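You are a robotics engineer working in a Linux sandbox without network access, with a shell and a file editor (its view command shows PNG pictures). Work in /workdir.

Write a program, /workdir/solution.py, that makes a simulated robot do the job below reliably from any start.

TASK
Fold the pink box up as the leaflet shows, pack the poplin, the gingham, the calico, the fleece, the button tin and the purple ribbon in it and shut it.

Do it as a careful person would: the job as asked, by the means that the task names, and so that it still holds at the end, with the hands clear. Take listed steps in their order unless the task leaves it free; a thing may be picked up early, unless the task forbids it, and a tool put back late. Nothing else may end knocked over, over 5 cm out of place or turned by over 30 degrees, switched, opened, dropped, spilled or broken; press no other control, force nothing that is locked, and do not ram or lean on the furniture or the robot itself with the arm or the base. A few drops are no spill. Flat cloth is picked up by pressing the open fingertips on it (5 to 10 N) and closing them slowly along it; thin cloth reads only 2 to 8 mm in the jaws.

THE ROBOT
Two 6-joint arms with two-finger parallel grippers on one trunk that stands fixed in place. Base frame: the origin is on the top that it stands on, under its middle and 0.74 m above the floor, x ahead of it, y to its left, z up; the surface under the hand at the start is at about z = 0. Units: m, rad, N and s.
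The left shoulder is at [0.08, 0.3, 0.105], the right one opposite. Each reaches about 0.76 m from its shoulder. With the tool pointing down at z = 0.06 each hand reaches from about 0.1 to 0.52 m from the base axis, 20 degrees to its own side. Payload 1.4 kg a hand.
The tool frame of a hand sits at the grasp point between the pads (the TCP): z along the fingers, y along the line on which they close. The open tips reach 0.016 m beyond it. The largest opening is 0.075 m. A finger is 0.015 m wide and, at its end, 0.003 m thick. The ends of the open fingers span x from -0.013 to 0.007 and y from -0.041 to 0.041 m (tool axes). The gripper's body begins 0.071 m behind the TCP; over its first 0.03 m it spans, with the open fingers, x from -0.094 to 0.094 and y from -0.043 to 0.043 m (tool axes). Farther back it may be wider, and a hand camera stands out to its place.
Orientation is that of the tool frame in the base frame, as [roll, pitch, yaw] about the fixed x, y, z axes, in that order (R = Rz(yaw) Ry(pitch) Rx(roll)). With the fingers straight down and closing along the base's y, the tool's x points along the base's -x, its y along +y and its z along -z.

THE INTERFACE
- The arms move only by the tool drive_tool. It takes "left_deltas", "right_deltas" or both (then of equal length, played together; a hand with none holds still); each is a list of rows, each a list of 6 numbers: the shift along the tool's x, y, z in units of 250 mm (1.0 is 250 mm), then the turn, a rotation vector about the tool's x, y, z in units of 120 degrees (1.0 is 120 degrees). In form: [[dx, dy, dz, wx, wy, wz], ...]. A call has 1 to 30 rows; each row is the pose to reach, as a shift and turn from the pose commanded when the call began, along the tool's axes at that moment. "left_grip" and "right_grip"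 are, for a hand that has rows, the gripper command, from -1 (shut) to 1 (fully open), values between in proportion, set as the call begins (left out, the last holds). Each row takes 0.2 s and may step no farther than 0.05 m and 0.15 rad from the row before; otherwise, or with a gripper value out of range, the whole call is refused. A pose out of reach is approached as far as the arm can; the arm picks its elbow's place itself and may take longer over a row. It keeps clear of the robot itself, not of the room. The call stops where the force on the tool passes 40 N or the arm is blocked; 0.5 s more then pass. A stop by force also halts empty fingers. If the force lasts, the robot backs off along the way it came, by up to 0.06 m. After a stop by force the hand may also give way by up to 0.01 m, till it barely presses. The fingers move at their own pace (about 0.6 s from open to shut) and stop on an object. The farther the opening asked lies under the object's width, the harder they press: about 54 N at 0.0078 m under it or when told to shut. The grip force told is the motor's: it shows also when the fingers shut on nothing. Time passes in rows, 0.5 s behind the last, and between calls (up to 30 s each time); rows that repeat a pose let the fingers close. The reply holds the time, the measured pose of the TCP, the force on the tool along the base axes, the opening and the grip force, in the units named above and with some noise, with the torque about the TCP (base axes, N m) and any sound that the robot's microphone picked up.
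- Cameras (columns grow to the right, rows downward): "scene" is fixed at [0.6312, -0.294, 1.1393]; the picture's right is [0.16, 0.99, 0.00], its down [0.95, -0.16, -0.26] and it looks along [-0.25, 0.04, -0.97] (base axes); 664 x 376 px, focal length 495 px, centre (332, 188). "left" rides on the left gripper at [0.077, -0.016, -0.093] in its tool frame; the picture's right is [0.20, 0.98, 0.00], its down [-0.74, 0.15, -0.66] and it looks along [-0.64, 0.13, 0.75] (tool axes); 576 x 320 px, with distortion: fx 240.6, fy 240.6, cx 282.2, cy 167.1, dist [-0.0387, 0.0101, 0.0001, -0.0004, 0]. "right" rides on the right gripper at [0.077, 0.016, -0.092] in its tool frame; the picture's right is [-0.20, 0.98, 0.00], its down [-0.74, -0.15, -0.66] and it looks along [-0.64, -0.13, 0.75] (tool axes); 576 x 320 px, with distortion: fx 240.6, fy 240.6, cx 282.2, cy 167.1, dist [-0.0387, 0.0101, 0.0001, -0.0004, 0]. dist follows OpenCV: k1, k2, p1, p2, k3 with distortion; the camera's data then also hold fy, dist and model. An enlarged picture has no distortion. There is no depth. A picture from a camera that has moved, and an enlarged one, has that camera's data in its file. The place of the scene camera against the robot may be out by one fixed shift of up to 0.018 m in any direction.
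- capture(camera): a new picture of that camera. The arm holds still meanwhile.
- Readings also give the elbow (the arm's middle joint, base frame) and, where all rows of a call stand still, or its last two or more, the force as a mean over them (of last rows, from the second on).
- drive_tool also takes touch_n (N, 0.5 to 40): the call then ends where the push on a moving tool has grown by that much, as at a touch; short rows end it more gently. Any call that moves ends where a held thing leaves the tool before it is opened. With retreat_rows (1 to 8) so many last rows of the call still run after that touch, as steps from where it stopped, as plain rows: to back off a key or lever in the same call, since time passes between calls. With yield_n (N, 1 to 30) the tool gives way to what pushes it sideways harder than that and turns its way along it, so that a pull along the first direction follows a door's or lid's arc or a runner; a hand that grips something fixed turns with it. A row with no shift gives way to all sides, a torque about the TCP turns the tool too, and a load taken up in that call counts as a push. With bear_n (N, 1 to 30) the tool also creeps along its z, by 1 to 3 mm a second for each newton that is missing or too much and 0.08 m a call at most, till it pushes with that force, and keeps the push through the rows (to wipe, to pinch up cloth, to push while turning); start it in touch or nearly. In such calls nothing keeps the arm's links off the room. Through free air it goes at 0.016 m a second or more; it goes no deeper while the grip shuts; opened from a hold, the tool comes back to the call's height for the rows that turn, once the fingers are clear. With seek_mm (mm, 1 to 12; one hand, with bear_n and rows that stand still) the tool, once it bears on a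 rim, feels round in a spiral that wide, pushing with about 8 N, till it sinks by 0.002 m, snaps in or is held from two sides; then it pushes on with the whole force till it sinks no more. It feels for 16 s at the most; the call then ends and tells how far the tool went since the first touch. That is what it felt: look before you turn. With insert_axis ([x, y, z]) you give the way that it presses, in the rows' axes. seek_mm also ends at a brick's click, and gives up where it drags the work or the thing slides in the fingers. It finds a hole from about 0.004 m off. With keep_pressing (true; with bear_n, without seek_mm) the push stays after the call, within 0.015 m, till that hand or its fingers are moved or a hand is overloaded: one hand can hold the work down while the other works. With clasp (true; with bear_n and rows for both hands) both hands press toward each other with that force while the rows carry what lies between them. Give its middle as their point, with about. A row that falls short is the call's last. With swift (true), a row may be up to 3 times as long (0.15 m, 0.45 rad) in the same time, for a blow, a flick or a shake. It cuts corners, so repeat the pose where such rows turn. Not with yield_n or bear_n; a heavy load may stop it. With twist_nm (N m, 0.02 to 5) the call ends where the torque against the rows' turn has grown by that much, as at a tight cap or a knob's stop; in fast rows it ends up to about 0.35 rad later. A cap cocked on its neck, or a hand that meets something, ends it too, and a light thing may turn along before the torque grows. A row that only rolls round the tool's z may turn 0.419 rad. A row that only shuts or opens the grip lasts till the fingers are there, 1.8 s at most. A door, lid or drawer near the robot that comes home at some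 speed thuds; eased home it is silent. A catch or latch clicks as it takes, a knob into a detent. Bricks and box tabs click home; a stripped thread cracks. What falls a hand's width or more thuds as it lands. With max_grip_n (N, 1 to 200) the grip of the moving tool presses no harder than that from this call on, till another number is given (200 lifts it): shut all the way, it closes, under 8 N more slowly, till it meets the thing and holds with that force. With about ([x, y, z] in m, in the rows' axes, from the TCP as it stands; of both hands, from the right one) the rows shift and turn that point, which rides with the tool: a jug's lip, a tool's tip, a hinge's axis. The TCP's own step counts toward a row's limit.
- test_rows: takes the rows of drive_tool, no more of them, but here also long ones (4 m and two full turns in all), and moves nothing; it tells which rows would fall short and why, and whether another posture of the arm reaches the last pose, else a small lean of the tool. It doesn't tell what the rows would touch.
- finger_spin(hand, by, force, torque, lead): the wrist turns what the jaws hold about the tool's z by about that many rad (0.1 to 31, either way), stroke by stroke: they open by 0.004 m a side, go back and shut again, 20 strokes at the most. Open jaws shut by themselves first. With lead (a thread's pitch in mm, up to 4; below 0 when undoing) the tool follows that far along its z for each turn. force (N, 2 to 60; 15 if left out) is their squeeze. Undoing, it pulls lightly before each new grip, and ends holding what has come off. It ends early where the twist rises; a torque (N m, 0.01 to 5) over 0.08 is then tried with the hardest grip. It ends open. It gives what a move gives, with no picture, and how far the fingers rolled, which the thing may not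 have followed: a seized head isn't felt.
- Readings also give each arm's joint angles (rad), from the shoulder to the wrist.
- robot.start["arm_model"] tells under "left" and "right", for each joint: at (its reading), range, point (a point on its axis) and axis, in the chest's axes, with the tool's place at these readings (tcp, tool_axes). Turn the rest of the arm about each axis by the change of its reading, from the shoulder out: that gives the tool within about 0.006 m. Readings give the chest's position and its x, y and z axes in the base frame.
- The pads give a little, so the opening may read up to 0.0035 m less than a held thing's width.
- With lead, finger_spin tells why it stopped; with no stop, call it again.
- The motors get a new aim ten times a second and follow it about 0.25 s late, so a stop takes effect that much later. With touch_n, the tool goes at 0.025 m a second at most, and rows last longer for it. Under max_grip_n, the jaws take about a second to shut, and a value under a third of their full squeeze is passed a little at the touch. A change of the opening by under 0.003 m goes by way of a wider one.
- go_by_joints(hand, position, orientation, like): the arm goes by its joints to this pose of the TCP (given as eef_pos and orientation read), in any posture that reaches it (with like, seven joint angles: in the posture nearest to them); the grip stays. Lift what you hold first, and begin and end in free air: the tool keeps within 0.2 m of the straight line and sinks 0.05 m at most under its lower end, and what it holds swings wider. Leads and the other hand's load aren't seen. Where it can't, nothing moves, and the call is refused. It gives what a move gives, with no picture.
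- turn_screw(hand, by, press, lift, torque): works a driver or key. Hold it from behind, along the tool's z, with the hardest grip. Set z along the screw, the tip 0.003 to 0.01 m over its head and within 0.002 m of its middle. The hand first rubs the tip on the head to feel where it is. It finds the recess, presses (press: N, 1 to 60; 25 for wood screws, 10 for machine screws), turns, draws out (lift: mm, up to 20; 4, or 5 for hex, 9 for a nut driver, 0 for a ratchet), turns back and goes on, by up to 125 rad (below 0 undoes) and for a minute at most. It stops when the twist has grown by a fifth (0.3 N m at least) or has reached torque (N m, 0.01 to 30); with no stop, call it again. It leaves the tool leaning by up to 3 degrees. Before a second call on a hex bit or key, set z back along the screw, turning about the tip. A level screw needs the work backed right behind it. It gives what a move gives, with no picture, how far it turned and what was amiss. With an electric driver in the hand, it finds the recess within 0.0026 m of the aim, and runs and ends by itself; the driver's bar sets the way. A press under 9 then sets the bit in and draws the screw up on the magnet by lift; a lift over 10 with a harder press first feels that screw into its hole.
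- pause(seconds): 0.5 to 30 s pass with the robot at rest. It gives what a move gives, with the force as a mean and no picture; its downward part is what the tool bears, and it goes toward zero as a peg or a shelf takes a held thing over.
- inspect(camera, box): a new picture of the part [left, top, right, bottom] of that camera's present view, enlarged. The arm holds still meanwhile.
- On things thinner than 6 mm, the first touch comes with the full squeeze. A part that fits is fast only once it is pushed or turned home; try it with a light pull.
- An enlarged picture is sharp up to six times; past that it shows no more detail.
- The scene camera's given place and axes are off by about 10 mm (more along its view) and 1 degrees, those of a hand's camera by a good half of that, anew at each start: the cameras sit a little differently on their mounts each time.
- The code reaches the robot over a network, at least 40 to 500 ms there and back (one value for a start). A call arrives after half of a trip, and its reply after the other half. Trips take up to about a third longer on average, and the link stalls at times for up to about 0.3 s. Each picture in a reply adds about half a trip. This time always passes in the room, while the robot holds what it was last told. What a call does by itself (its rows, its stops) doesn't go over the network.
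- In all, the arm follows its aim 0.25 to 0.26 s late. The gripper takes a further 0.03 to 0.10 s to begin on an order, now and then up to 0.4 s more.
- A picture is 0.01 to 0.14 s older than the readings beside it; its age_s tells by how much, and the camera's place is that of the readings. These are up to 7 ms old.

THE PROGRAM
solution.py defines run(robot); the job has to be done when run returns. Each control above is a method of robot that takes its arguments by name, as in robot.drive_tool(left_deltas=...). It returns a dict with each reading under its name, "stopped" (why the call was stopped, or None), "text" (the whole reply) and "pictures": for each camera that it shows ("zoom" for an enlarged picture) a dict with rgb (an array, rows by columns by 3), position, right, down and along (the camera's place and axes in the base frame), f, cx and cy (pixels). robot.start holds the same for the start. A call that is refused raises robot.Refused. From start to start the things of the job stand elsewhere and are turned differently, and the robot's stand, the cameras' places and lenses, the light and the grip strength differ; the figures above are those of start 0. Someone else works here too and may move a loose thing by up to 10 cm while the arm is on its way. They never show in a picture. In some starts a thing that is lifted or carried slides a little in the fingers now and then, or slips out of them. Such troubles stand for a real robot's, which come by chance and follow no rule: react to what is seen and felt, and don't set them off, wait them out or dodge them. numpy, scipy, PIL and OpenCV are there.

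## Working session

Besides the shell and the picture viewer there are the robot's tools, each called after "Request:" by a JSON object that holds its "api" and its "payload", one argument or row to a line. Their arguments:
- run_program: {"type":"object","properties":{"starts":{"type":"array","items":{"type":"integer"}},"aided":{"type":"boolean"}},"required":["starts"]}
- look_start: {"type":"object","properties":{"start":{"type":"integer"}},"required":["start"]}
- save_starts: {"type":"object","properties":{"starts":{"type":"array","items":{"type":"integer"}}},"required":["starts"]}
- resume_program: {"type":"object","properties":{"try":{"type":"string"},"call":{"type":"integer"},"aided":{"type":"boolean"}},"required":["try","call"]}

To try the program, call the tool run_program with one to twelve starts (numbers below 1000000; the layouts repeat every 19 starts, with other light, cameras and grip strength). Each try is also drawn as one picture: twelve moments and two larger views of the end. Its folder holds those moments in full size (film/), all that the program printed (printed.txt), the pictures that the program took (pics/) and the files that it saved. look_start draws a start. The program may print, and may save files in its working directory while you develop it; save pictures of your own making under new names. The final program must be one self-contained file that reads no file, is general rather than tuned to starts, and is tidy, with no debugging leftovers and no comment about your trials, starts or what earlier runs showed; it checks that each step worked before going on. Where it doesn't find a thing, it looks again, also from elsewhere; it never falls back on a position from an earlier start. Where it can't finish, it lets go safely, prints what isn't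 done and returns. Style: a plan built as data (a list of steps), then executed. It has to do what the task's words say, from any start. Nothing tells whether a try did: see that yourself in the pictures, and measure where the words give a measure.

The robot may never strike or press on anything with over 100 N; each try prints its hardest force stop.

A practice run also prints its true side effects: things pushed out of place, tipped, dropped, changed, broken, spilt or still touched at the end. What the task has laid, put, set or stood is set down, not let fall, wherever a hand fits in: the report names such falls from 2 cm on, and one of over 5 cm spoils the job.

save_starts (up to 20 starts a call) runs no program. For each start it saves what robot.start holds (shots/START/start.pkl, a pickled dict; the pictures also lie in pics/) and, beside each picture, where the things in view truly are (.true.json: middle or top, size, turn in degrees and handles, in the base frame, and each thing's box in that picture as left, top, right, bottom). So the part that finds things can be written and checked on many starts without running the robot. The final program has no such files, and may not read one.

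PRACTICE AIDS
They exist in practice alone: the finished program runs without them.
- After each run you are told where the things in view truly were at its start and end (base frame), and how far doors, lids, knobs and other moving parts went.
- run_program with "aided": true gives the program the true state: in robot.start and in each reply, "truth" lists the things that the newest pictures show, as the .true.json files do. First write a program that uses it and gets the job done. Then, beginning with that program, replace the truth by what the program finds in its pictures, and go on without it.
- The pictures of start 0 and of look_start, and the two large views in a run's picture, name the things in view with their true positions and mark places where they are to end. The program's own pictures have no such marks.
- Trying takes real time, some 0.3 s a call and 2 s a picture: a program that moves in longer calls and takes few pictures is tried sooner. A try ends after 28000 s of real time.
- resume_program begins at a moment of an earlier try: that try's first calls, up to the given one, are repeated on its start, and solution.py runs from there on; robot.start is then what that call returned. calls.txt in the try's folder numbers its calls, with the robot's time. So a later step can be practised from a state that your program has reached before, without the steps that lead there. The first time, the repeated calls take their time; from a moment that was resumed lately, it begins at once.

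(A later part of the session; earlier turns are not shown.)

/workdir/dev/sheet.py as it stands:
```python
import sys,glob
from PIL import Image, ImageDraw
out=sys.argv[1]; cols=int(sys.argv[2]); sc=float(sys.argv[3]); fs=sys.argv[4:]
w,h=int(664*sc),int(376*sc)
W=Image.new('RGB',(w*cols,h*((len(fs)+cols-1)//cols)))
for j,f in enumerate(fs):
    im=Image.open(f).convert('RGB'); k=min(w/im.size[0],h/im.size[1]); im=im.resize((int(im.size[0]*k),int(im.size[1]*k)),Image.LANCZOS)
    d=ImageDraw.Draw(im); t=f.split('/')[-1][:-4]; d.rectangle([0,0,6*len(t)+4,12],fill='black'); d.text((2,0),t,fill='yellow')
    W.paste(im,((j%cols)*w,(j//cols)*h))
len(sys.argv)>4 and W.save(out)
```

Request:
{"api": "run_program", "payload": {
  "starts": [224,225,226,227,228,229,230,231,232,233,234,235]
}}

```text
start 224: the program ran to its end; ended at 1552 s after 685 calls; force stops 0; side effects: none; picture: runs/108_start224/film.png
truly, at the start (base frame, m): pink box middle [0.313, -0.298, 0.002], turned 84.0 degrees; poplin middle [0.279, 0.215, 0.016], turned -35.0 degrees; pink box inside top [0.311, -0.298, 0.003], turned 84.0 degrees; gingham middle [0.367, 0.146, 0.016], turned -40.0 degrees; calico middle [0.231, 0.153, 0.016], turned -41.0 degrees; fleece middle [0.32, 0.084, 0.016], turned -36.0 degrees; button tin middle [0.189, 0.087, 0.017], turned -38.0 degrees; purple ribbon middle [0.268, 0.026, 0.017], turned -38.0 degrees; pink box front wall middle [0.404, -0.308, 0.002], turned to -0.0 degrees (shut 90.0, open 0.0); pink box wall top middle [0.426, -0.311, 0.002], turned to -0.0 degrees (shut 90.0, open 0.0); pink box inner wall middle [0.448, -0.313, 0.002], turned to 0.0 degrees (shut 90.0, open 0.0); pink box right front ear middle [0.418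, -0.188, 0.002], turned to 0.0 degrees (shut 90.0, open 0.0); pink box left front ear middle [0.391, -0.429, 0.002], turned to 0.0 degrees (shut 90.0, open 0.0); pink box right side middle [0.326, -0.178, 0.002], turned to 0.0 degrees (shut 90.0, open 0.0); pink box left side middle [0.299, -0.418, 0.002], turned to 0.0 degrees (shut 90.0, open 0.0); pink box back wall middle [0.222, -0.288, 0.002], turned to -0.0 degrees (shut 90.0, open 0.0)
truly, at the end (base frame, m): pink box middle [0.289, -0.18, 0.002], turned -82.0 degrees; poplin middle [0.287, -0.118, 0.011], turned -170.0 degrees; pink box inside top [0.291, -0.18, 0.003], turned -82.0 degrees; gingham middle [0.285, -0.118, 0.027], turned -174.0 degrees; calico middle [0.293, -0.177, 0.011], turned 14.0 degrees; fleece middle [0.292, -0.18, 0.027], turned -168.0 degrees; leaflet middle [0.068, -0.662, 0.133], turned 90.0 degrees; pink box right side middle [0.304, -0.281, 0.021], turned to 89.1 degrees (shut 90.0, open 0.0); pink box right lid wing middle [0.305, -0.277, 0.024], turned to 87.0 degrees (shut 90.0, open 0.0); goods board middle [0.276, 0.119, 0.004], turned -38.0 degrees; pink box wall top middle [0.221, -0.19, 0.041], turned to 88.5 degrees (shut 90.0, open 0.0); pink box lid middle [0.294, -0.18, 0.039], turned to 91.1 degrees (shut 90.0, open 0.0); pink box lid flap middle [0.228, -0.189, 0.021], turned to 89.3 degrees (shut 90.0, open 0.0); pink box inner wall middle [0.225, -0.189, 0.022], turned to 90.5 degrees (shut 90.0, open 0.0); pink box front wall middle [0.218, -0.19, 0.021], turned to 89.2 degrees (shut 90.0, open 0.0); pink box back wall middle [0.36, -0.17, 0.021], turned to 90.6 degrees (shut 90.0, open 0.0)
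truly, parts that move: pink box front wall turns from 90 (shut) to 0 (open) degrees: -0 at the start, -0 to 89.9 on the way, 89.2 at the end; pink box wall top turns from 90 (shut) to 0 (open) degrees: -0 at the start, -0 to 98.3 on the way, 88.5 at the end; pink box inner wall turns from 90 (shut) to 0 (open) degrees: 0 at the start, 0 to 108.5 on the way, 90.5 at the end; pink box right front ear turns from 90 (shut) to 0 (open) degrees: 0 at the start, -27.8 to 150.9 on the way, 89.5 at the end; pink box left front ear turns from 90 (shut) to 0 (open) degrees: 0 at the start, -29.9 to 152 on the way, 89.5 at the end; pink box right side turns from 90 (shut) to 0 (open) degrees: 0 at the start, 0 to 147.9 on the way, 89.1 at the end; pink box left side turns from 90 (shut) to 0 (open) degrees: 0 at the start, 0 to 148.5 on the way, 89.1 at the end; pink box back wall turns from 90 (shut) to 0 (open) degrees: -0 at the start, -0.7 to 90.7 on the way, 90.6 at the end
The box is folded, packed and shut.

start 225: the program ran to its end; ended at 1534 s after 718 calls; force stops 1, the hardest at 40 N; side effects: none; picture: runs/108_start225/film.png
truly, at the start (base frame, m): pink box middle [0.267, -0.214, 0.002], turned 83.0 degrees; poplin middle [0.356, 0.011, 0.016], turned 158.0 degrees; pink box inside top [0.265, -0.214, 0.003], turned 83.0 degrees; gingham middle [0.255, 0.059, 0.016], turned 153.0 degrees; calico middle [0.389, 0.081, 0.016], turned 152.0 degrees; fleece middle [0.288, 0.13, 0.016], turned 157.0 degrees; button tin middle [0.416, 0.155, 0.017], turned 155.0 degrees; purple ribbon middle [0.326, 0.197, 0.017], turned 155.0 degrees; pink box inner wall middle [0.402, -0.231, 0.002], turned to 0.0 degrees (shut 90.0, open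 0.0); pink box wall top middle [0.38, -0.228, 0.002], turned to -0.0 degrees (shut 90.0, open 0.0); pink box left front ear middle [0.344, -0.345, 0.002], turned to 0.0 degrees (shut 90.0, open 0.0); pink box front wall middle [0.357, -0.225, 0.002], turned to -0.0 degrees (shut 90.0, open 0.0); pink box left side middle [0.252, -0.334, 0.002], turned to 0.0 degrees (shut 90.0, open 0.0); goods board middle [0.338, 0.105, 0.004], turned 155.0 degrees; pink box right front ear middle [0.374, -0.105, 0.002], turned to 0.0 degrees (shut 90.0, open 0.0); pink box right side middle [0.282, -0.093, 0.002], turned to 0.0 degrees (shut 90.0, open 0.0)
truly, at the end (base frame, m): pink box middle [0.302, -0.182, 0.002], turned -91.0 degrees; poplin middle [0.306, -0.182, 0.011], turned -3.0 degrees; pink box inside top [0.304, -0.182, 0.003], turned -91.0 degrees; calico middle [0.313, -0.124, 0.011], turned -180.0 degrees; fleece middle [0.306, -0.127, 0.027], turned -2.0 degrees; pink box right side middle [0.301, -0.284, 0.021], turned to 89.0 degrees (shut 90.0, open 0.0); pink box right lid wing middle [0.304, -0.279, 0.024], turned to 87.0 degrees (shut 90.0, open 0.0); goods board middle [0.338, 0.105, 0.004], turned 155.0 degrees; leaflet middle [0.03, -0.654, 0.133], turned 93.0 degrees; pink box lid middle [0.307, -0.182, 0.039], turned to 90.8 degrees (shut 90.0, open 0.0); pink box back wall middle [0.374, -0.182, 0.021], turned to 90.6 degrees (shut 90.0, open 0.0); pink box wall top middle [0.234, -0.181, 0.041], turned to 88.8 degrees (shut 90.0, open 0.0); pink box lid flap middle [0.241, -0.181, 0.022], turned to 89.6 degrees (shut 90.0, open 0.0); pink box inner wall middle [0.238, -0.181, 0.022], turned to 90.1 degrees (shut 90.0, open 0.0); pink box front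 wall middle [0.231, -0.181, 0.021], turned to 89.2 degrees (shut 90.0, open 0.0)
truly, parts that move: pink box inner wall turns from 90 (shut) to 0 (open) degrees: 0 at the start, 0 to 108.7 on the way, 90.1 at the end; pink box wall top turns from 90 (shut) to 0 (open) degrees: -0 at the start, -0 to 98.4 on the way, 88.8 at the end; pink box left front ear turns from 90 (shut) to 0 (open) degrees: 0 at the start, -32.2 to 152.1 on the way, 89.5 at the end; pink box front wall turns from 90 (shut) to 0 (open) degrees: -0 at the start, -0.4 to 90.9 on the way, 89.2 at the end; pink box left side turns from 90 (shut) to 0 (open) degrees: 0 at the start, 0 to 149 on the way, 89 at the end; pink box right front ear turns from 90 (shut) to 0 (open) degrees: 0 at the start, -28.1 to 149.9 on the way, 89.5 at the end; pink box right side turns from 90 (shut) to 0 (open) degrees: 0 at the start, 0 to 148.1 on the way, 89 at the end; pink box left back ear turns from 90 (shut) to 0 (open) degrees: 0 at the start, -32.9 to 151.7 on the way, 89.6 at the end
Trying again to lift the left side: a move was cut short (stopped in row 5 (right hand): the force on the tool passed its limit at 40 N (the readings are from after the stop); the commanded pose is now the measured one).
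The box is folded, packed and shut.

start 226: the program ran to its end; ended at 1343 s after 707 calls; force stops 0; side effects: none; picture: runs/108_start226/film.png
truly, at the start (base frame, m): pink box middle [0.283, -0.278, 0.002], turned 77.0 degrees; poplin middle [0.399, 0.056, 0.016], turned -117.0 degrees; gingham middle [0.341, -0.04, 0.016], turned -122.0 degrees; calico middle [0.331, 0.095, 0.016], turned -123.0 degrees; fleece middle [0.274, -0.001, 0.016], turned -118.0 degrees; button tin middle [0.261, 0.129, 0.017], turned -120.0 degrees; purple ribbon middle [0.21, 0.043, 0.017], turned -120.0 degrees; pink box wall top middle [0.394, -0.304, 0.002], turned to -0.0 degrees (shut 90.0, open 0.0); pink box inner wall middle [0.416, -0.309, 0.002], turned to 0.0 degrees (shut 90.0, open 0.0); pink box front wall middle [0.372, -0.298, 0.002], turned to -0.0 degrees (shut 90.0, open 0.0); pink box right front ear middle [0.4, -0.181, 0.002], turned to 0.0 degrees (shut 90.0, open 0.0); pink box left front ear middle [0.346, -0.416, 0.002], turned to 0.0 degrees (shut 90.0, open 0.0); pink box right side middle [0.31, -0.16, 0.002], turned to 0.0 degrees (shut 90.0, open 0.0); pink box left side middle [0.256, -0.396, 0.002], turned to 0.0 degrees (shut 90.0, open 0.0); pink box back wall middle [0.194, -0.257, 0.002], turned to -0.0 degrees (shut 90.0, open 0.0); pink box right back ear middle [0.222, -0.14, 0.002], turned to 0.0 degrees (shut 90.0, open 0.0)
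truly, at the end (base frame, m): pink box middle [0.294, -0.22, 0.002], turned -86.0 degrees; pink box inside top [0.296, -0.22, 0.003], turned -86.0 degrees; calico middle [0.304, -0.218, 0.011], turned -175.0 degrees; fleece middle [0.302, -0.218, 0.027], turned -175.0 degrees; button tin middle [0.265, -0.166, 0.012], turned -84.0 degrees; purple ribbon middle [0.323, -0.157, 0.012], turned -90.0 degrees; pink box right side middle [0.3, -0.321, 0.021], turned to 89.1 degrees (shut 90.0, open 0.0); pink box right lid wing middle [0.303, -0.317, 0.024], turned to 87.0 degrees (shut 90.0, open 0.0); leaflet middle [0.032, -0.711, 0.133], turned 78.0 degrees; pink box lid middle [0.299, -0.219, 0.038], turned to 91.4 degrees (shut 90.0, open 0.0); pink box wall top middle [0.226, -0.224, 0.041], turned to 88.3 degrees (shut 90.0, open 0.0); goods board middle [0.303, 0.048, 0.004], turned -120.0 degrees; pink box lid flap middle [0.233, -0.224, 0.021], turned to 89.3 degrees (shut 90.0, open 0.0); pink box inner wall middle [0.229, -0.224, 0.022], turned to 90.6 degrees (shut 90.0, open 0.0); pink box front wall middle [0.222, -0.224, 0.021], turned to 89.2 degrees (shut 90.0, open 0.0); pink box back wall middle [0.365, -0.215, 0.021], turned to 90.6 degrees (shut 90.0, open 0.0)
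truly, parts that move: pink box wall top turns from 90 (shut) to 0 (open) degrees: -0 at the start, -0 to 98.6 on the way, 88.3 at the end; pink box inner wall turns from 90 (shut) to 0 (open) degrees: 0 at the start, 0 to 109.2 on the way, 90.6 at the end; pink box front wall turns from 90 (shut) to 0 (open) degrees: -0 at the start, -0 to 90 on the way, 89.2 at the end; pink box right front ear turns from 90 (shut) to 0 (open) degrees: 0 at the start, -28.3 to 150.5 on the way, 89.5 at the end; pink box left front ear turns from 90 (shut) to 0 (open) degrees: 0 at the start, -30.4 to 151.6 on the way, 89.5 at the end; pink box right side turns from 90 (shut) to 0 (open) degrees: 0 at the start, 0 to 148.2 on the way, 89.1 at the end; pink box left side turns from 90 (shut) to 0 (open) degrees: 0 at the start, 0 to 148.6 on the way, 89.2 at the end; pink box back wall turns from 90 (shut) to 0 (open) degrees: -0 at the start, -1.2 to 90.7 on the way, 90.6 at the end
The box is folded, packed and shut.

start 227: the program ran to its end; ended at 1704 s after 757 calls; force stops 0; side effects: none; picture: runs/108_start227/film.png
truly, at the start (base frame, m): pink box middle [0.28, -0.251, 0.002], turned 114.0 degrees; poplin middle [0.216, 0.015, 0.016], turned 98.0 degrees; pink box inside top [0.278, -0.252, 0.003], turned 114.0 degrees; gingham middle [0.208, 0.127, 0.016], turned 93.0 degrees; calico middle [0.294, 0.022, 0.016], turned 92.0 degrees; fleece middle [0.285, 0.134, 0.016], turned 97.0 degrees; button tin middle [0.371, 0.034, 0.017], turned 95.0 degrees; purple ribbon middle [0.363, 0.134, 0.017], turned 95.0 degrees; pink box left front ear middle [0.413, -0.325, 0.002], turned to 0.0 degrees (shut 90.0, open 0.0); pink box front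 wall middle [0.363, -0.214, 0.002], turned to -0.0 degrees (shut 90.0, open 0.0); pink box wall top middle [0.384, -0.205, 0.002], turned to -0.0 degrees (shut 90.0, open 0.0); pink box left side middle [0.328, -0.362, 0.002], turned to 0.0 degrees (shut 90.0, open 0.0); pink box inner wall middle [0.405, -0.196, 0.002], turned to 0.0 degrees (shut 90.0, open 0.0); pink box left back ear middle [0.245, -0.398, 0.002], turned to 0.0 degrees (shut 90.0, open 0.0); pink box back wall middle [0.196, -0.288, 0.002], turned to -0.0 degrees (shut 90.0, open 0.0); pink box right front ear middle [0.316, -0.103, 0.002], turned to 0.0 degrees (shut 90.0, open 0.0)
truly, at the end (base frame, m): pink box middle [0.315, -0.187, 0.002], turned -90.0 degrees; pink box inside top [0.317, -0.187, 0.003], turned -90.0 degrees; calico middle [0.322, -0.186, 0.011], turned 2.0 degrees; fleece middle [0.322, -0.186, 0.027], turned 1.0 degrees; button tin middle [0.29, -0.129, 0.012], turned 82.0 degrees; purple ribbon middle [0.348, -0.129, 0.012], turned 64.0 degrees; pink box right side middle [0.316, -0.288, 0.021], turned to 89.1 degrees (shut 90.0, open 0.0); goods board middle [0.289, 0.078, 0.004], turned 95.0 degrees; leaflet middle [-0.028, -0.648, 0.133], turned 107.0 degrees; pink box lid middle [0.32, -0.187, 0.039], turned to 90.7 degrees (shut 90.0, open 0.0); pink box wall top middle [0.247, -0.187, 0.041], turned to 89.2 degrees (shut 90.0, open 0.0); pink box back wall middle [0.387, -0.186, 0.021], turned to 90.6 degrees (shut 90.0, open 0.0); pink box lid flap middle [0.254, -0.187, 0.022], turned to 89.7 degrees (shut 90.0, open 0.0); pink box front wall middle [0.244, -0.187, 0.021], turned to 89.2 degrees (shut 90.0, open 0.0)
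truly, parts that move: pink box left front ear turns from 90 (shut) to 0 (open) degrees: 0 at the start, -29.2 to 151.4 on the way, 89.5 at the end; pink box front wall turns from 90 (shut) to 0 (open) degrees: -0 at the start, -0.4 to 90.5 on the way, 89.2 at the end; pink box wall top turns from 90 (shut) to 0 (open) degrees: -0 at the start, -0.1 to 98.4 on the way, 89.2 at the end; pink box left side turns from 90 (shut) to 0 (open) degrees: 0 at the start, 0 to 148.3 on the way, 89.1 at the end; pink box inner wall turns from 90 (shut) to 0 (open) degrees: 0 at the start, 0 to 107.2 on the way, 89.8 at the end; pink box left back ear turns from 90 (shut) to 0 (open) degrees: 0 at the start, -29.9 to 151.8 on the way, 90.1 at the end; pink box back wall turns from 90 (shut) to 0 (open) degrees: -0 at the start, -1.8 to 90.7 on the way, 90.6 at the end; pink box right front ear turns from 90 (shut) to 0 (open) degrees: 0 at the start, -33 to 150.1 on the way, 89.5 at the end
The box is folded, packed and shut.

start 228: the program ran to its end; ended at 1508 s after 726 calls; force stops 0; side effects: none; picture: runs/108_start228/film.png
truly, at the start (base frame, m): pink box middle [0.357, -0.29, 0.002], turned -179.0 degrees; poplin middle [0.311, 0.153, 0.016], turned -5.0 degrees; pink box inside top [0.357, -0.292, 0.003], turned -179.0 degrees; gingham middle [0.421, 0.137, 0.016], turned -10.0 degrees; calico middle [0.3, 0.076, 0.016], turned -11.0 degrees; fleece middle [0.411, 0.06, 0.016], turned -6.0 degrees; button tin middle [0.296, -0.003, 0.017], turned -8.0 degrees; purple ribbon middle [0.395, -0.016, 0.017], turned -8.0 degrees; pink box left side middle [0.479, -0.289, 0.002], turned to 0.0 degrees (shut 90.0, open 0.0); pink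 box back wall middle [0.358, -0.382, 0.002], turned to -0.0 degrees (shut 90.0, open 0.0); pink box front wall middle [0.356, -0.199, 0.002], turned to -0.0 degrees (shut 90.0, open 0.0); pink box left back ear middle [0.479, -0.379, 0.002], turned to 0.0 degrees (shut 90.0, open 0.0); pink box left front ear middle [0.477, -0.197, 0.002], turned to 0.0 degrees (shut 90.0, open 0.0); pink box wall top middle [0.356, -0.176, 0.002], turned to -0.0 degrees (shut 90.0, open 0.0); pink box inner wall middle [0.356, -0.154, 0.002], turned to 0.0 degrees (shut 90.0, open 0.0); pink box right side middle [0.236, -0.292, 0.002], turned to 0.0 degrees (shut 90.0, open 0.0)
truly, at the end (base frame, m): pink box middle [0.271, -0.19, 0.002], turned -79.0 degrees; poplin middle [0.253, -0.13, 0.011], turned 16.0 degrees; pink box inside top [0.273, -0.189, 0.003], turned -79.0 degrees; gingham middle [0.252, -0.13, 0.027], turned 11.0 degrees; calico middle [0.276, -0.189, 0.011], turned -172.0 degrees; leaflet middle [0.049, -0.642, 0.133], turned 100.0 degrees; pink box right side middle [0.29, -0.29, 0.021], turned to 89.1 degrees (shut 90.0, open 0.0); goods board middle [0.356, 0.068, 0.004], turned -8.0 degrees; pink box wall top middle [0.204, -0.202, 0.041], turned to 88.6 degrees (shut 90.0, open 0.0); pink box lid middle [0.276, -0.189, 0.039], turned to 90.8 degrees (shut 90.0, open 0.0); pink box lid flap middle [0.211, -0.201, 0.022], turned to 89.6 degrees (shut 90.0, open 0.0); pink box inner wall middle [0.208, -0.202, 0.022], turned to 90.4 degrees (shut 90.0, open 0.0); pink box front wall middle [0.201, -0.203, 0.021], turned to 89.2 degrees (shut 90.0, open 0.0); pink box back wall middle [0.341, -0.177, 0.021], turned to 90.6 degrees (shut 90.0, open 0.0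); pink box left front ear middle [0.19, -0.126, 0.021], turned to 89.5 degrees (shut 90.0, open 0.0)
truly, parts that move: pink box left side turns from 90 (shut) to 0 (open) degrees: 0 at the start, 0 to 148.9 on the way, 89.1 at the end; pink box back wall turns from 90 (shut) to 0 (open) degrees: -0 at the start, -0.9 to 90.7 on the way, 90.6 at the end; pink box front wall turns from 90 (shut) to 0 (open) degrees: -0 at the start, -0.1 to 90.8 on the way, 89.2 at the end; pink box left back ear turns from 90 (shut) to 0 (open) degrees: 0 at the start, -32.2 to 151.2 on the way, 89.3 at the end; pink box left front ear turns from 90 (shut) to 0 (open) degrees: 0 at the start, -31.5 to 152.2 on the way, 89.5 at the end; pink box wall top turns from 90 (shut) to 0 (open) degrees: -0 at the start, -0 to 98.6 on the way, 88.6 at the end; pink box inner wall turns from 90 (shut) to 0 (open) degrees: 0 at the start, 0 to 106.9 on the way, 90.4 at the end; pink box right side turns from 90 (shut) to 0 (open) degrees: 0 at the start, 0 to 148.1 on the way, 89.1 at the end
The box is folded, packed and shut.

start 229: the program ran to its end; ended at 1458 s after 685 calls; force stops 0; side effects: none; picture: runs/108_start229/film.png
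truly, at the start (base frame, m): pink box middle [0.29, -0.253, 0.002], turned 83.0 degrees; poplin middle [0.37, 0.06, 0.016], turned -116.0 degrees; pink box inside top [0.288, -0.253, 0.003], turned 83.0 degrees; gingham middle [0.314, -0.037, 0.016], turned -121.0 degrees; calico middle [0.302, 0.099, 0.016], turned -122.0 degrees; fleece middle [0.246, 0.001, 0.016], turned -117.0 degrees; button tin middle [0.231, 0.132, 0.017], turned -119.0 degrees; purple ribbon middle [0.182, 0.044, 0.017], turned -119.0 degrees; pink box wall top middle [0.403, -0.267, 0.002], turned to -0.0 degrees (shut 90.0, open 0.0); pink box front wall middle [0.38, -0.264, 0.002], turned to -0.0 degrees (shut 90.0, open 0.0); pink box inner wall middle [0.425, -0.269, 0.002], turned to 0.0 degrees (shut 90.0, open 0.0); pink box left front ear middle [0.367, -0.384, 0.002], turned to 0.0 degrees (shut 90.0, open 0.0); pink box left side middle [0.275, -0.373, 0.002], turned to 0.0 degrees (shut 90.0, open 0.0); pink box right front ear middle [0.396, -0.144, 0.002], turned to 0.0 degrees (shut 90.0, open 0.0); pink box right side middle [0.304, -0.133, 0.002], turned to 0.0 degrees (shut 90.0, open 0.0); pink box back wall middle [0.199, -0.242, 0.002], turned to -0.0 degrees (shut 90.0, open 0.0)
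truly, at the end (base frame, m): pink box middle [0.3, -0.205, 0.002], turned -90.0 degrees; pink box inside top [0.302, -0.205, 0.003], turned -90.0 degrees; button tin middle [0.275, -0.148, 0.012], turned -122.0 degrees; purple ribbon middle [0.333, -0.144, 0.012], turned -93.0 degrees; pink box right side middle [0.3, -0.307, 0.021], turned to 89.0 degrees (shut 90.0, open 0.0); leaflet middle [0.017, -0.62, 0.133], turned 92.0 degrees; pink box lid middle [0.304, -0.205, 0.039], turned to 90.4 degrees (shut 90.0, open 0.0); goods board middle [0.275, 0.05, 0.004], turned -119.0 degrees; pink box wall top middle [0.231, -0.205, 0.041], turned to 87.7 degrees (shut 90.0, open 0.0); pink box back wall middle [0.371, -0.205, 0.021], turned to 90.6 degrees (shut 90.0, open 0.0); pink box lid flap middle [0.238, -0.205, 0.023], turned to 90.0 degrees (shut 90.0, open 0.0); pink box inner wall middle [0.235, -0.205, 0.022], turned to 91.3 degrees (shut 90.0, open 0.0); pink box front wall middle [0.228, -0.205, 0.021], turned to 89.2 degrees (shut 90.0, open 0.0); pink box left front ear middle [0.232, -0.127, 0.021], turned to 89.5 degrees (shut 90.0, open 0.0); pink box left lid wing middle [0.302, -0.107, 0.025], turned to 86.9 degrees (shut 90.0, open 0.0)
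truly, parts that move: pink box wall top turns from 90 (shut) to 0 (open) degrees: -0 at the start, -0 to 98 on the way, 87.7 at the end; pink box front wall turns from 90 (shut) to 0 (open) degrees: -0 at the start, -0.2 to 90 on the way, 89.2 at the end; pink box inner wall turns from 90 (shut) to 0 (open) degrees: 0 at the start, 0 to 108.6 on the way, 91.3 at the end; pink box left front ear turns from 90 (shut) to 0 (open) degrees: 0 at the start, -31 to 151.4 on the way, 89.5 at the end; pink box left side turns from 90 (shut) to 0 (open) degrees: 0 at the start, 0 to 148.9 on the way, 89 at the end; pink box right front ear turns from 90 (shut) to 0 (open) degrees: 0 at the start, -29.9 to 150.3 on the way, 89.5 at the end; pink box right side turns from 90 (shut) to 0 (open) degrees: 0 at the start, 0 to 148.5 on the way, 89 at the end; pink box back wall turns from 90 (shut) to 0 (open) degrees: -0 at the start, -1.2 to 90.7 on the way, 90.6 at the end
The box is folded, packed and shut.

start 230: the program ran to its end; ended at 1610 s after 747 calls; force stops 0; side effects: none; picture: runs/108_start230/film.png
truly, at the start (base frame, m): pink box middle [0.333, -0.275, 0.002], turned -151.0 degrees; poplin middle [0.353, 0.139, 0.016], turned -77.0 degrees; gingham middle [0.372, 0.029, 0.016], turned -82.0 degrees; calico middle [0.276, 0.125, 0.016], turned -83.0 degrees; fleece middle [0.295, 0.015, 0.016], turned -78.0 degrees; button tin middle [0.2, 0.105, 0.017], turned -80.0 degrees; purple ribbon middle [0.218, 0.007, 0.017], turned -80.0 degrees; pink box back wall middle [0.376, -0.355, 0.002], turned to -0.0 degrees (shut 90.0, open 0.0); pink box left back ear middle [0.482, -0.297, 0.002], turned to 0.0 degrees (shut 90.0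, open 0.0); pink box left side middle [0.439, -0.217, 0.002], turned to 0.0 degrees (shut 90.0, open 0.0); pink box lid middle [0.417, -0.43, 0.002], turned to 0.0 degrees (shut 90.0, open 0.0); pink box left lid wing middle [0.516, -0.379, 0.002], turned to 0.0 degrees (shut 90.0, open 0.0); pink box front wall middle [0.289, -0.194, 0.002], turned to -0.0 degrees (shut 90.0, open 0.0); pink box left front ear middle [0.395, -0.136, 0.002], turned to 0.0 degrees (shut 90.0, open 0.0); pink box wall top middle [0.278, -0.174, 0.002], turned to -0.0 degrees (shut 90.0, open 0.0); pink box right back ear middle [0.27, -0.412, 0.002], turned to 0.0 degrees (shut 90.0, open 0.0)
truly, at the end (base frame, m): pink box middle [0.298, -0.177, 0.002], turned -88.0 degrees; poplin middle [0.305, -0.122, 0.011], turned -180.0 degrees; pink box inside top [0.3, -0.177, 0.003], turned -88.0 degrees; gingham middle [0.305, -0.119, 0.027], turned -178.0 degrees; calico middle [0.307, -0.175, 0.011], turned -177.0 degrees; fleece middle [0.304, -0.174, 0.027], turned -178.0 degrees; pink box right side middle [0.302, -0.279, 0.021], turned to 89.1 degrees (shut 90.0, open 0.0); pink box right lid wing middle [0.304, -0.275, 0.024], turned to 87.0 degrees (shut 90.0, open 0.0); leaflet middle [0.057, -0.749, 0.133], turned 87.0 degrees; goods board middle [0.286, 0.07, 0.004], turned -80.0 degrees; pink box lid middle [0.303, -0.177, 0.039], turned to 90.8 degrees (shut 90.0, open 0.0); pink box wall top middle [0.23, -0.18, 0.041], turned to 89.2 degrees (shut 90.0, open 0.0); pink box lid flap middle [0.237, -0.179, 0.022], turned to 89.6 degrees (shut 90.0, open 0.0); pink box inner wall middle [0.234, -0.18, 0.022], turned to 89.7 degrees (shut 90.0, open 0.0); pink box front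 wall middle [0.226, -0.18, 0.021], turned to 89.2 degrees (shut 90.0, open 0.0); pink box back wall middle [0.37, -0.174, 0.021], turned to 90.6 degrees (shut 90.0, open 0.0)
truly, parts that move: pink box back wall turns from 90 (shut) to 0 (open) degrees: -0 at the start, -1 to 90.7 on the way, 90.6 at the end; pink box left back ear turns from 90 (shut) to 0 (open) degrees: 0 at the start, -30.9 to 151.9 on the way, 89.8 at the end; pink box left side turns from 90 (shut) to 0 (open) degrees: 0 at the start, 0 to 148.6 on the way, 89.1 at the end; pink box lid turns from 90 (shut) to 0 (open) degrees: 0 at the start, -0.8 to 90.8 on the way, 90.8 at the end; pink box left lid wing turns from 90 (shut) to 0 (open) degrees: 0 at the start, 0 to 93.6 on the way, 87 at the end; pink box front wall turns from 90 (shut) to 0 (open) degrees: -0 at the start, -0.2 to 90 on the way, 89.2 at the end; pink box left front ear turns from 90 (shut) to 0 (open) degrees: 0 at the start, -30.2 to 151.6 on the way, 89.5 at the end; pink box wall top turns from 90 (shut) to 0 (open) degrees: -0 at the start, -0 to 98.3 on the way, 89.2 at the end
The box is folded, packed and shut.

start 231: the program ran to its end; ended at 1606 s after 718 calls; force stops 0; side effects: none; picture: runs/108_start231/film.png
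truly, at the start (base frame, m): pink box middle [0.267, -0.255, 0.002], turned 95.0 degrees; poplin middle [0.402, 0.007, 0.016], turned -163.0 degrees; gingham middle [0.294, -0.019, 0.016], turned -168.0 degrees; calico middle [0.383, 0.083, 0.016], turned -169.0 degrees; fleece middle [0.274, 0.056, 0.016], turned -164.0 degrees; button tin middle [0.358, 0.157, 0.017], turned -166.0 degrees; purple ribbon middle [0.261, 0.132, 0.017], turned -166.0 degrees; pink box inner wall middle [0.403, -0.243, 0.002], turned to 0.0 degrees (shut 90.0, open 0.0); pink box wall top middle [0.381, -0.245, 0.002], turned to -0.0 degrees (shut 90.0, open 0.0); pink box front wall middle [0.358, -0.247, 0.002], turned to -0.0 degrees (shut 90.0, open 0.0); pink box left front ear middle [0.369, -0.368, 0.002], turned to 0.0 degrees (shut 90.0, open 0.0); pink box left side middle [0.277, -0.376, 0.002], turned to 0.0 degrees (shut 90.0, open 0.0); pink box right front ear middle [0.349, -0.127, 0.002], turned to 0.0 degrees (shut 90.0, open 0.0); pink box right side middle [0.256, -0.134, 0.002], turned to 0.0 degrees (shut 90.0, open 0.0); pink box back wall middle [0.176, -0.263, 0.002], turned to -0.0 degrees (shut 90.0, open 0.0); pink box left back ear middle [0.187, -0.383, 0.002], turned to 0.0 degrees (shut 90.0, open 0.0)
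truly, at the end (base frame, m): pink box middle [0.298, -0.179, 0.002], turned -93.0 degrees; pink box inside top [0.299, -0.179, 0.003], turned -93.0 degrees; calico middle [0.305, -0.181, 0.011], turned 174.0 degrees; fleece middle [0.304, -0.18, 0.027], turned 179.0 degrees; button tin middle [0.274, -0.118, 0.012], turned 117.0 degrees; purple ribbon middle [0.329, -0.122, 0.012], turned 156.0 degrees; pink box right side middle [0.292, -0.28, 0.021], turned to 89.0 degrees (shut 90.0, open 0.0); pink box right lid wing middle [0.295, -0.277, 0.025], turned to 86.9 degrees (shut 90.0, open 0.0); goods board middle [0.329, 0.069, 0.004], turned -166.0 degrees; leaflet middle [-0.016, -0.644, 0.133], turned 78.0 degrees; pink box lid middle [0.302, -0.179, 0.039], turned to 90.4 degrees (shut 90.0, open 0.0); pink box back wall middle [0.369, -0.182, 0.021], turned to 90.6 degrees (shut 90.0, open 0.0); pink box wall top middle [0.229, -0.175, 0.041], turned to 88.5 degrees (shut 90.0, open 0.0); pink box lid flap middle [0.236, -0.176, 0.023], turned to 90.0 degrees (shut 90.0, open 0.0); pink box inner wall middle [0.233, -0.175, 0.022], turned to 90.4 degrees (shut 90.0, open 0.0); pink box front wall middle [0.226, -0.175, 0.021], turned to 89.2 degrees (shut 90.0, open 0.0)
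truly, parts that move: pink box inner wall turns from 90 (shut) to 0 (open) degrees: 0 at the start, 0 to 108.8 on the way, 90.4 at the end; pink box wall top turns from 90 (shut) to 0 (open) degrees: -0 at the start, -0 to 98.4 on the way, 88.5 at the end; pink box front wall turns from 90 (shut) to 0 (open) degrees: -0 at the start, -0.1 to 90 on the way, 89.2 at the end; pink box left front ear turns from 90 (shut) to 0 (open) degrees: 0 at the start, -30.1 to 150.8 on the way, 89.5 at the end; pink box left side turns from 90 (shut) to 0 (open) degrees: 0 at the start, 0 to 148.5 on the way, 89 at the end; pink box right front ear turns from 90 (shut) to 0 (open) degrees: 0 at the start, -27.8 to 150.9 on the way, 89.5 at the end; pink box right side turns from 90 (shut) to 0 (open) degrees: 0 at the start, 0 to 147.8 on the way, 89 at the end; pink box back wall turns from 90 (shut) to 0 (open) degrees: -0 at the start, -1 to 90.7 on the way, 90.6 at the end
The box is folded, packed and shut.

start 232: the program ran to its end; ended at 1362 s after 712 calls; force stops 0; side effects: none; picture: runs/108_start232/film.png
truly, at the start (base frame, m): pink box middle [0.268, -0.232, 0.002], turned 81.0 degrees; poplin middle [0.231, 0.073, 0.016], turned 84.0 degrees; gingham middle [0.249, 0.183, 0.016], turned 79.0 degrees; calico middle [0.308, 0.061, 0.016], turned 78.0 degrees; fleece middle [0.326, 0.171, 0.016], turned 83.0 degrees; button tin middle [0.386, 0.054, 0.017], turned 81.0 degrees; purple ribbon middle [0.401, 0.153, 0.017], turned 81.0 degrees; pink box inner wall middle [0.403, -0.254, 0.002], turned to 0.0 degrees (shut 90.0, open 0.0); pink box wall top middle [0.381, -0.25, 0.002], turned to -0.0 degrees (shut 90.0, open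 0.0); pink box front wall middle [0.358, -0.247, 0.002], turned to -0.0 degrees (shut 90.0, open 0.0); pink box left front ear middle [0.341, -0.366, 0.002], turned to 0.0 degrees (shut 90.0, open 0.0); pink box left side middle [0.249, -0.352, 0.002], turned to 0.0 degrees (shut 90.0, open 0.0); pink box right front ear middle [0.378, -0.127, 0.002], turned to 0.0 degrees (shut 90.0, open 0.0); goods board middle [0.317, 0.116, 0.004], turned 81.0 degrees; pink box right side middle [0.287, -0.113, 0.002], turned to 0.0 degrees (shut 90.0, open 0.0); pink box back wall middle [0.178, -0.218, 0.002], turned to -0.0 degrees (shut 90.0, open 0.0)
truly, at the end (base frame, m): pink box middle [0.31, -0.187, 0.002], turned -88.0 degrees; pink box inside top [0.311, -0.186, 0.003], turned -88.0 degrees; calico middle [0.32, -0.187, 0.011], turned 4.0 degrees; fleece middle [0.316, -0.188, 0.027], turned 3.0 degrees; button tin middle [0.281, -0.132, 0.012], turned 140.0 degrees; goods board middle [0.317, 0.116, 0.004], turned 81.0 degrees; pink box right side middle [0.313, -0.288, 0.021], turned to 89.0 degrees (shut 90.0, open 0.0); pink box right lid wing middle [0.315, -0.284, 0.025], turned to 87.0 degrees (shut 90.0, open 0.0); leaflet middle [0.022, -0.671, 0.133], turned 90.0 degrees; pink box lid middle [0.314, -0.186, 0.039], turned to 90.6 degrees (shut 90.0, open 0.0); pink box wall top middle [0.241, -0.189, 0.041], turned to 87.4 degrees (shut 90.0, open 0.0); pink box lid flap middle [0.248, -0.189, 0.022], turned to 89.8 degrees (shut 90.0, open 0.0); pink box inner wall middle [0.245, -0.189, 0.022], turned to 91.6 degrees (shut 90.0, open 0.0); pink box front wall middle [0.238, -0.189, 0.021], turned to 89.2 degrees (shut 90.0, open 0.0); pink box back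 wall middle [0.381, -0.184, 0.021], turned to 90.6 degrees (shut 90.0, open 0.0)
truly, parts that move: pink box inner wall turns from 90 (shut) to 0 (open) degrees: 0 at the start, 0 to 108.5 on the way, 91.6 at the end; pink box wall top turns from 90 (shut) to 0 (open) degrees: -0 at the start, -0 to 98.3 on the way, 87.4 at the end; pink box front wall turns from 90 (shut) to 0 (open) degrees: -0 at the start, -0.3 to 90.8 on the way, 89.2 at the end; pink box left front ear turns from 90 (shut) to 0 (open) degrees: 0 at the start, -29.1 to 152.2 on the way, 89.5 at the end; pink box left side turns from 90 (shut) to 0 (open) degrees: 0 at the start, 0 to 148.3 on the way, 89.6 at the end; pink box right front ear turns from 90 (shut) to 0 (open) degrees: 0 at the start, -29.6 to 150.1 on the way, 89.5 at the end; pink box right side turns from 90 (shut) to 0 (open) degrees: 0 at the start, 0 to 148.4 on the way, 89 at the end; pink box back wall turns from 90 (shut) to 0 (open) degrees: -0 at the start, -1.2 to 90.7 on the way, 90.6 at the end
The box is folded, packed and shut.

start 233: the program ran to its end; ended at 1464 s after 722 calls; force stops 0; side effects: none; picture: runs/108_start233/film.png
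truly, at the start (base frame, m): pink box middle [0.337, -0.27, 0.002], turned 71.0 degrees; poplin middle [0.226, 0.141, 0.016], turned 5.0 degrees; gingham middle [0.338, 0.144, 0.016], turned 0.0 degrees; calico middle [0.229, 0.063, 0.016], turned -1.0 degrees; fleece middle [0.341, 0.066, 0.016], turned 4.0 degrees; button tin middle [0.238, -0.015, 0.017], turned 2.0 degrees; purple ribbon middle [0.338, -0.011, 0.017], turned 2.0 degrees; pink box front wall middle [0.423, -0.3, 0.002], turned to -0.0 degrees (shut 90.0, open 0.0); pink box wall top middle [0.445, -0.307, 0.002], turned to -0.0 degrees (shut 90.0, open 0.0); pink box inner wall middle [0.466, -0.314, 0.002], turned to 0.0 degrees (shut 90.0, open 0.0); pink box left front ear middle [0.385, -0.414, 0.002], turned to 0.0 degrees (shut 90.0, open 0.0); pink box right front ear middle [0.464, -0.186, 0.002], turned to 0.0 degrees (shut 90.0, open 0.0); pink box left side middle [0.298, -0.385, 0.002], turned to 0.0 degrees (shut 90.0, open 0.0); pink box right side middle [0.376, -0.155, 0.002], turned to 0.0 degrees (shut 90.0, open 0.0); pink box back wall middle [0.251, -0.24, 0.002], turned to -0.0 degrees (shut 90.0, open 0.0); pink box left back ear middle [0.212, -0.355, 0.002], turned to 0.0 degrees (shut 90.0, open 0.0)
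truly, at the end (base frame, m): pink box middle [0.296, -0.185, 0.002], turned -85.0 degrees; poplin middle [0.294, -0.129, 0.011], turned 3.0 degrees; pink box inside top [0.298, -0.185, 0.003], turned -85.0 degrees; gingham middle [0.298, -0.128, 0.027], turned 5.0 degrees; calico middle [0.302, -0.186, 0.011], turned 5.0 degrees; fleece middle [0.302, -0.185, 0.027], turned 5.0 degrees; leaflet middle [0.098, -0.707, 0.133], turned 83.0 degrees; pink box right side middle [0.304, -0.287, 0.021], turned to 89.0 degrees (shut 90.0, open 0.0); pink box right lid wing middle [0.306, -0.283, 0.025], turned to 86.9 degrees (shut 90.0, open 0.0); goods board middle [0.285, 0.065, 0.004], turned 2.0 degrees; pink box lid middle [0.3, -0.185, 0.04], turned to 90.2 degrees (shut 90.0, open 0.0); pink box wall top middle [0.228, -0.191, 0.041], turned to 88.0 degrees (shut 90.0, open 0.0); pink box lid flap middle [0.235, -0.19, 0.023], turned to 90.1 degrees (shut 90.0, open 0.0); pink box inner wall middle [0.231, -0.19, 0.022], turned to 90.9 degrees (shut 90.0, open 0.0); pink box front wall middle [0.224, -0.191, 0.021], turned to 89.2 degrees (shut 90.0, open 0.0); pink box back wall middle [0.367, -0.18, 0.021], turned to 90.6 degrees (shut 90.0, open 0.0)
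truly, parts that move: pink box front wall turns from 90 (shut) to 0 (open) degrees: -0 at the start, -0.1 to 90.8 on the way, 89.2 at the end; pink box wall top turns from 90 (shut) to 0 (open) degrees: -0 at the start, -0 to 98.6 on the way, 88 at the end; pink box inner wall turns from 90 (shut) to 0 (open) degrees: 0 at the start, 0 to 109 on the way, 90.9 at the end; pink box left front ear turns from 90 (shut) to 0 (open) degrees: 0 at the start, -30.5 to 151.9 on the way, 89.5 at the end; pink box right front ear turns from 90 (shut) to 0 (open) degrees: 0 at the start, -27.8 to 150.1 on the way, 89.5 at the end; pink box left side turns from 90 (shut) to 0 (open) degrees: 0 at the start, 0 to 148.6 on the way, 89 at the end; pink box right side turns from 90 (shut) to 0 (open) degrees: 0 at the start, 0 to 147.9 on the way, 89 at the end; pink box back wall turns from 90 (shut) to 0 (open) degrees: -0 at the start, -1 to 90.7 on the way, 90.6 at the end
The box is folded, packed and shut.

start 234: the program ran to its end; ended at 1531 s after 725 calls; force stops 0; side effects: none; picture: runs/108_start234/film.png
truly, at the start (base frame, m): pink box middle [0.216, -0.185, 0.002], turned 174.0 degrees; poplin middle [0.204, 0.159, 0.016], turned 40.0 degrees; pink box inside top [0.216, -0.186, 0.003], turned 174.0 degrees; gingham middle [0.294, 0.226, 0.016], turned 35.0 degrees; calico middle [0.251, 0.097, 0.016], turned 34.0 degrees; fleece middle [0.341, 0.164, 0.016], turned 39.0 degrees; button tin middle [0.303, 0.038, 0.017], turned 37.0 degrees; purple ribbon middle [0.383, 0.099, 0.017], turned 37.0 degrees; pink box left back ear middle [0.327, -0.288, 0.002], turned to 0.0 degrees (shut 90.0, open 0.0); pink box left side middle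 [0.337, -0.198, 0.002], turned to 0.0 degrees (shut 90.0, open 0.0); pink box left lid wing middle [0.308, -0.376, 0.002], turned to 0.0 degrees (shut 90.0, open 0.0); goods board middle [0.296, 0.131, 0.004], turned 37.0 degrees; pink box back wall middle [0.206, -0.276, 0.002], turned to -0.0 degrees (shut 90.0, open 0.0); pink box left front ear middle [0.346, -0.106, 0.002], turned to 0.0 degrees (shut 90.0, open 0.0); pink box lid middle [0.197, -0.361, 0.002], turned to 0.0 degrees (shut 90.0, open 0.0); pink box lid flap middle [0.188, -0.442, 0.002], turned to 0.0 degrees (shut 90.0, open 0.0)
truly, at the end (base frame, m): pink box middle [0.291, -0.186, 0.002], turned -82.0 degrees; poplin middle [0.301, -0.184, 0.011], turned 11.0 degrees; pink box inside top [0.293, -0.185, 0.003], turned -82.0 degrees; gingham middle [0.292, -0.127, 0.011], turned 7.0 degrees; calico middle [0.301, -0.183, 0.027], turned 12.0 degrees; fleece middle [0.291, -0.126, 0.027], turned 9.0 degrees; goods board middle [0.296, 0.131, 0.004], turned 37.0 degrees; pink box right side middle [0.306, -0.286, 0.021], turned to 89.0 degrees (shut 90.0, open 0.0); leaflet middle [-0.023, -0.668, 0.133], turned 93.0 degrees; pink box wall top middle [0.224, -0.196, 0.041], turned to 88.8 degrees (shut 90.0, open 0.0); pink box lid middle [0.296, -0.185, 0.039], turned to 90.7 degrees (shut 90.0, open 0.0); pink box lid flap middle [0.231, -0.195, 0.022], turned to 89.7 degrees (shut 90.0, open 0.0); pink box inner wall middle [0.227, -0.195, 0.022], turned to 90.2 degrees (shut 90.0, open 0.0); pink box front wall middle [0.22, -0.196, 0.021], turned to 89.2 degrees (shut 90.0, open 0.0); pink box back wall middle [0.362, -0.175, 0.021], turned to 90.6 degrees (shut 90.0, open 0.0)
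truly, parts that move: pink box left back ear turns from 90 (shut) to 0 (open) degrees: 0 at the start, -32.3 to 150.8 on the way, 89 at the end; pink box left side turns from 90 (shut) to 0 (open) degrees: 0 at the start, -0.1 to 148.9 on the way, 89 at the end; pink box left lid wing turns from 90 (shut) to 0 (open) degrees: 0 at the start, 0 to 92.4 on the way, 86.9 at the end; pink box back wall turns from 90 (shut) to 0 (open) degrees: -0 at the start, -1.2 to 90.7 on the way, 90.6 at the end; pink box left front ear turns from 90 (shut) to 0 (open) degrees: 0 at the start, -31.6 to 150.9 on the way, 89.5 at the end; pink box lid turns from 90 (shut) to 0 (open) degrees: 0 at the start, -0.6 to 90.7 on the way, 90.7 at the end; pink box lid flap turns from 90 (shut) to 0 (open) degrees: 0 at the start, 0 to 149.2 on the way, 89.7 at the end; pink box right lid wing turns from 90 (shut) to 0 (open) degrees: 0 at the start, 0 to 106.6 on the way, 87 at the end
The box is folded, packed and shut.

start 235: the program ran to its end; ended at 1607 s after 782 calls; force stops 0; side effects: none; picture: runs/108_start235/film.png
truly, at the start (base frame, m): pink box middle [0.293, -0.303, 0.002], turned -157.0 degrees; poplin middle [0.285, 0.23, 0.016], turned -27.0 degrees; pink box inside top [0.293, -0.304, 0.003], turned -157.0 degrees; gingham middle [0.382, 0.173, 0.016], turned -32.0 degrees; calico middle [0.246, 0.162, 0.016], turned -33.0 degrees; fleece middle [0.343, 0.106, 0.016], turned -28.0 degrees; button tin middle [0.213, 0.091, 0.017], turned -30.0 degrees; purple ribbon middle [0.299, 0.042, 0.017], turned -30.0 degrees; pink box left side middle [0.405, -0.256, 0.002], turned to 0.0 degrees (shut 90.0, open 0.0); pink box left back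 ear middle [0.439, -0.339, 0.002], turned to 0.0 degrees (shut 90.0, open 0.0); pink box back wall middle [0.328, -0.387, 0.002], turned to -0.0 degrees (shut 90.0, open 0.0); pink box left front ear middle [0.369, -0.171, 0.002], turned to 0.0 degrees (shut 90.0, open 0.0); pink box left lid wing middle [0.465, -0.425, 0.002], turned to 0.0 degrees (shut 90.0, open 0.0); pink box front wall middle [0.258, -0.218, 0.002], turned to -0.0 degrees (shut 90.0, open 0.0); pink box lid middle [0.361, -0.466, 0.002], turned to 0.0 degrees (shut 90.0, open 0.0); pink box wall top middle [0.249, -0.197, 0.002], turned to -0.0 degrees (shut 90.0, open 0.0)
truly, at the end (base frame, m): pink box middle [0.302, -0.173, 0.002], turned -84.0 degrees; poplin middle [0.305, -0.112, 0.011], turned -171.0 degrees; pink box inside top [0.303, -0.173, 0.003], turned -84.0 degrees; gingham middle [0.306, -0.113, 0.027], turned -175.0 degrees; pink box right side middle [0.311, -0.274, 0.021], turned to 89.3 degrees (shut 90.0, open 0.0); goods board middle [0.295, 0.134, 0.004], turned -30.0 degrees; leaflet middle [0.001, -0.644, 0.133], turned 91.0 degrees; pink box lid middle [0.306, -0.172, 0.039], turned to 90.8 degrees (shut 90.0, open 0.0); pink box wall top middle [0.233, -0.179, 0.041], turned to 88.3 degrees (shut 90.0, open 0.0); pink box lid flap middle [0.24, -0.179, 0.022], turned to 89.6 degrees (shut 90.0, open 0.0); pink box inner wall middle [0.237, -0.179, 0.022], turned to 90.7 degrees (shut 90.0, open 0.0); pink box front wall middle [0.23, -0.18, 0.021], turned to 89.2 degrees (shut 90.0, open 0.0); pink box back wall middle [0.373, -0.166, 0.021], turned to 90.6 degrees (shut 90.0, open 0.0)
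truly, parts that move: pink box left side turns from 90 (shut) to 0 (open) degrees: 0 at the start, -0.1 to 148.5 on the way, 89.1 at the end; pink box left back ear turns from 90 (shut) to 0 (open) degrees: 0 at the start, -30.6 to 152.5 on the way, 90 at the end; pink box back wall turns from 90 (shut) to 0 (open) degrees: -0 at the start, -1.6 to 90.7 on the way, 90.6 at the end; pink box left front ear turns from 90 (shut) to 0 (open) degrees: 0 at the start, -29.9 to 151.3 on the way, 89.5 at the end; pink box left lid wing turns from 90 (shut) to 0 (open) degrees: 0 at the start, 0 to 95.3 on the way, 87 at the end; pink box front wall turns from 90 (shut) to 0 (open) degrees: -0 at the start, -0.3 to 90.8 on the way, 89.2 at the end; pink box lid turns from 90 (shut) to 0 (open) degrees: 0 at the start, -1 to 90.8 on the way, 90.8 at the end; pink box wall top turns from 90 (shut) to 0 (open) degrees: -0 at the start, -0 to 98.5 on the way, 88.3 at the end
The box is folded, packed and shut.
```

```bash
cd /workdir && cmp solution.py old/solution_108.py && echo same && ls runs | grep '^108' && ls runs/108_*/film | head -20 && python3 dev/sheet.py /tmp/s.png 4 0.8 runs/108_*/film/11_*.png
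```

```text
same
108_start224
108_start225
108_start226
108_start227
108_start228
108_start229
108_start230
108_start231
108_start232
108_start233
108_start234
108_start235
runs/108_start224/film:
00_0s.png
01_172s.png
02_406s.png
03_586s.png
04_761s.png
05_871s.png
06_976s.png
07_1072s.png
08_1317s.png
09_1383s.png
10_1478s.png
11_1552s.png

runs/108_start225/film:
00_0s.png
01_170s.png
02_404s.png
03_614s.png
04_753s.png
```

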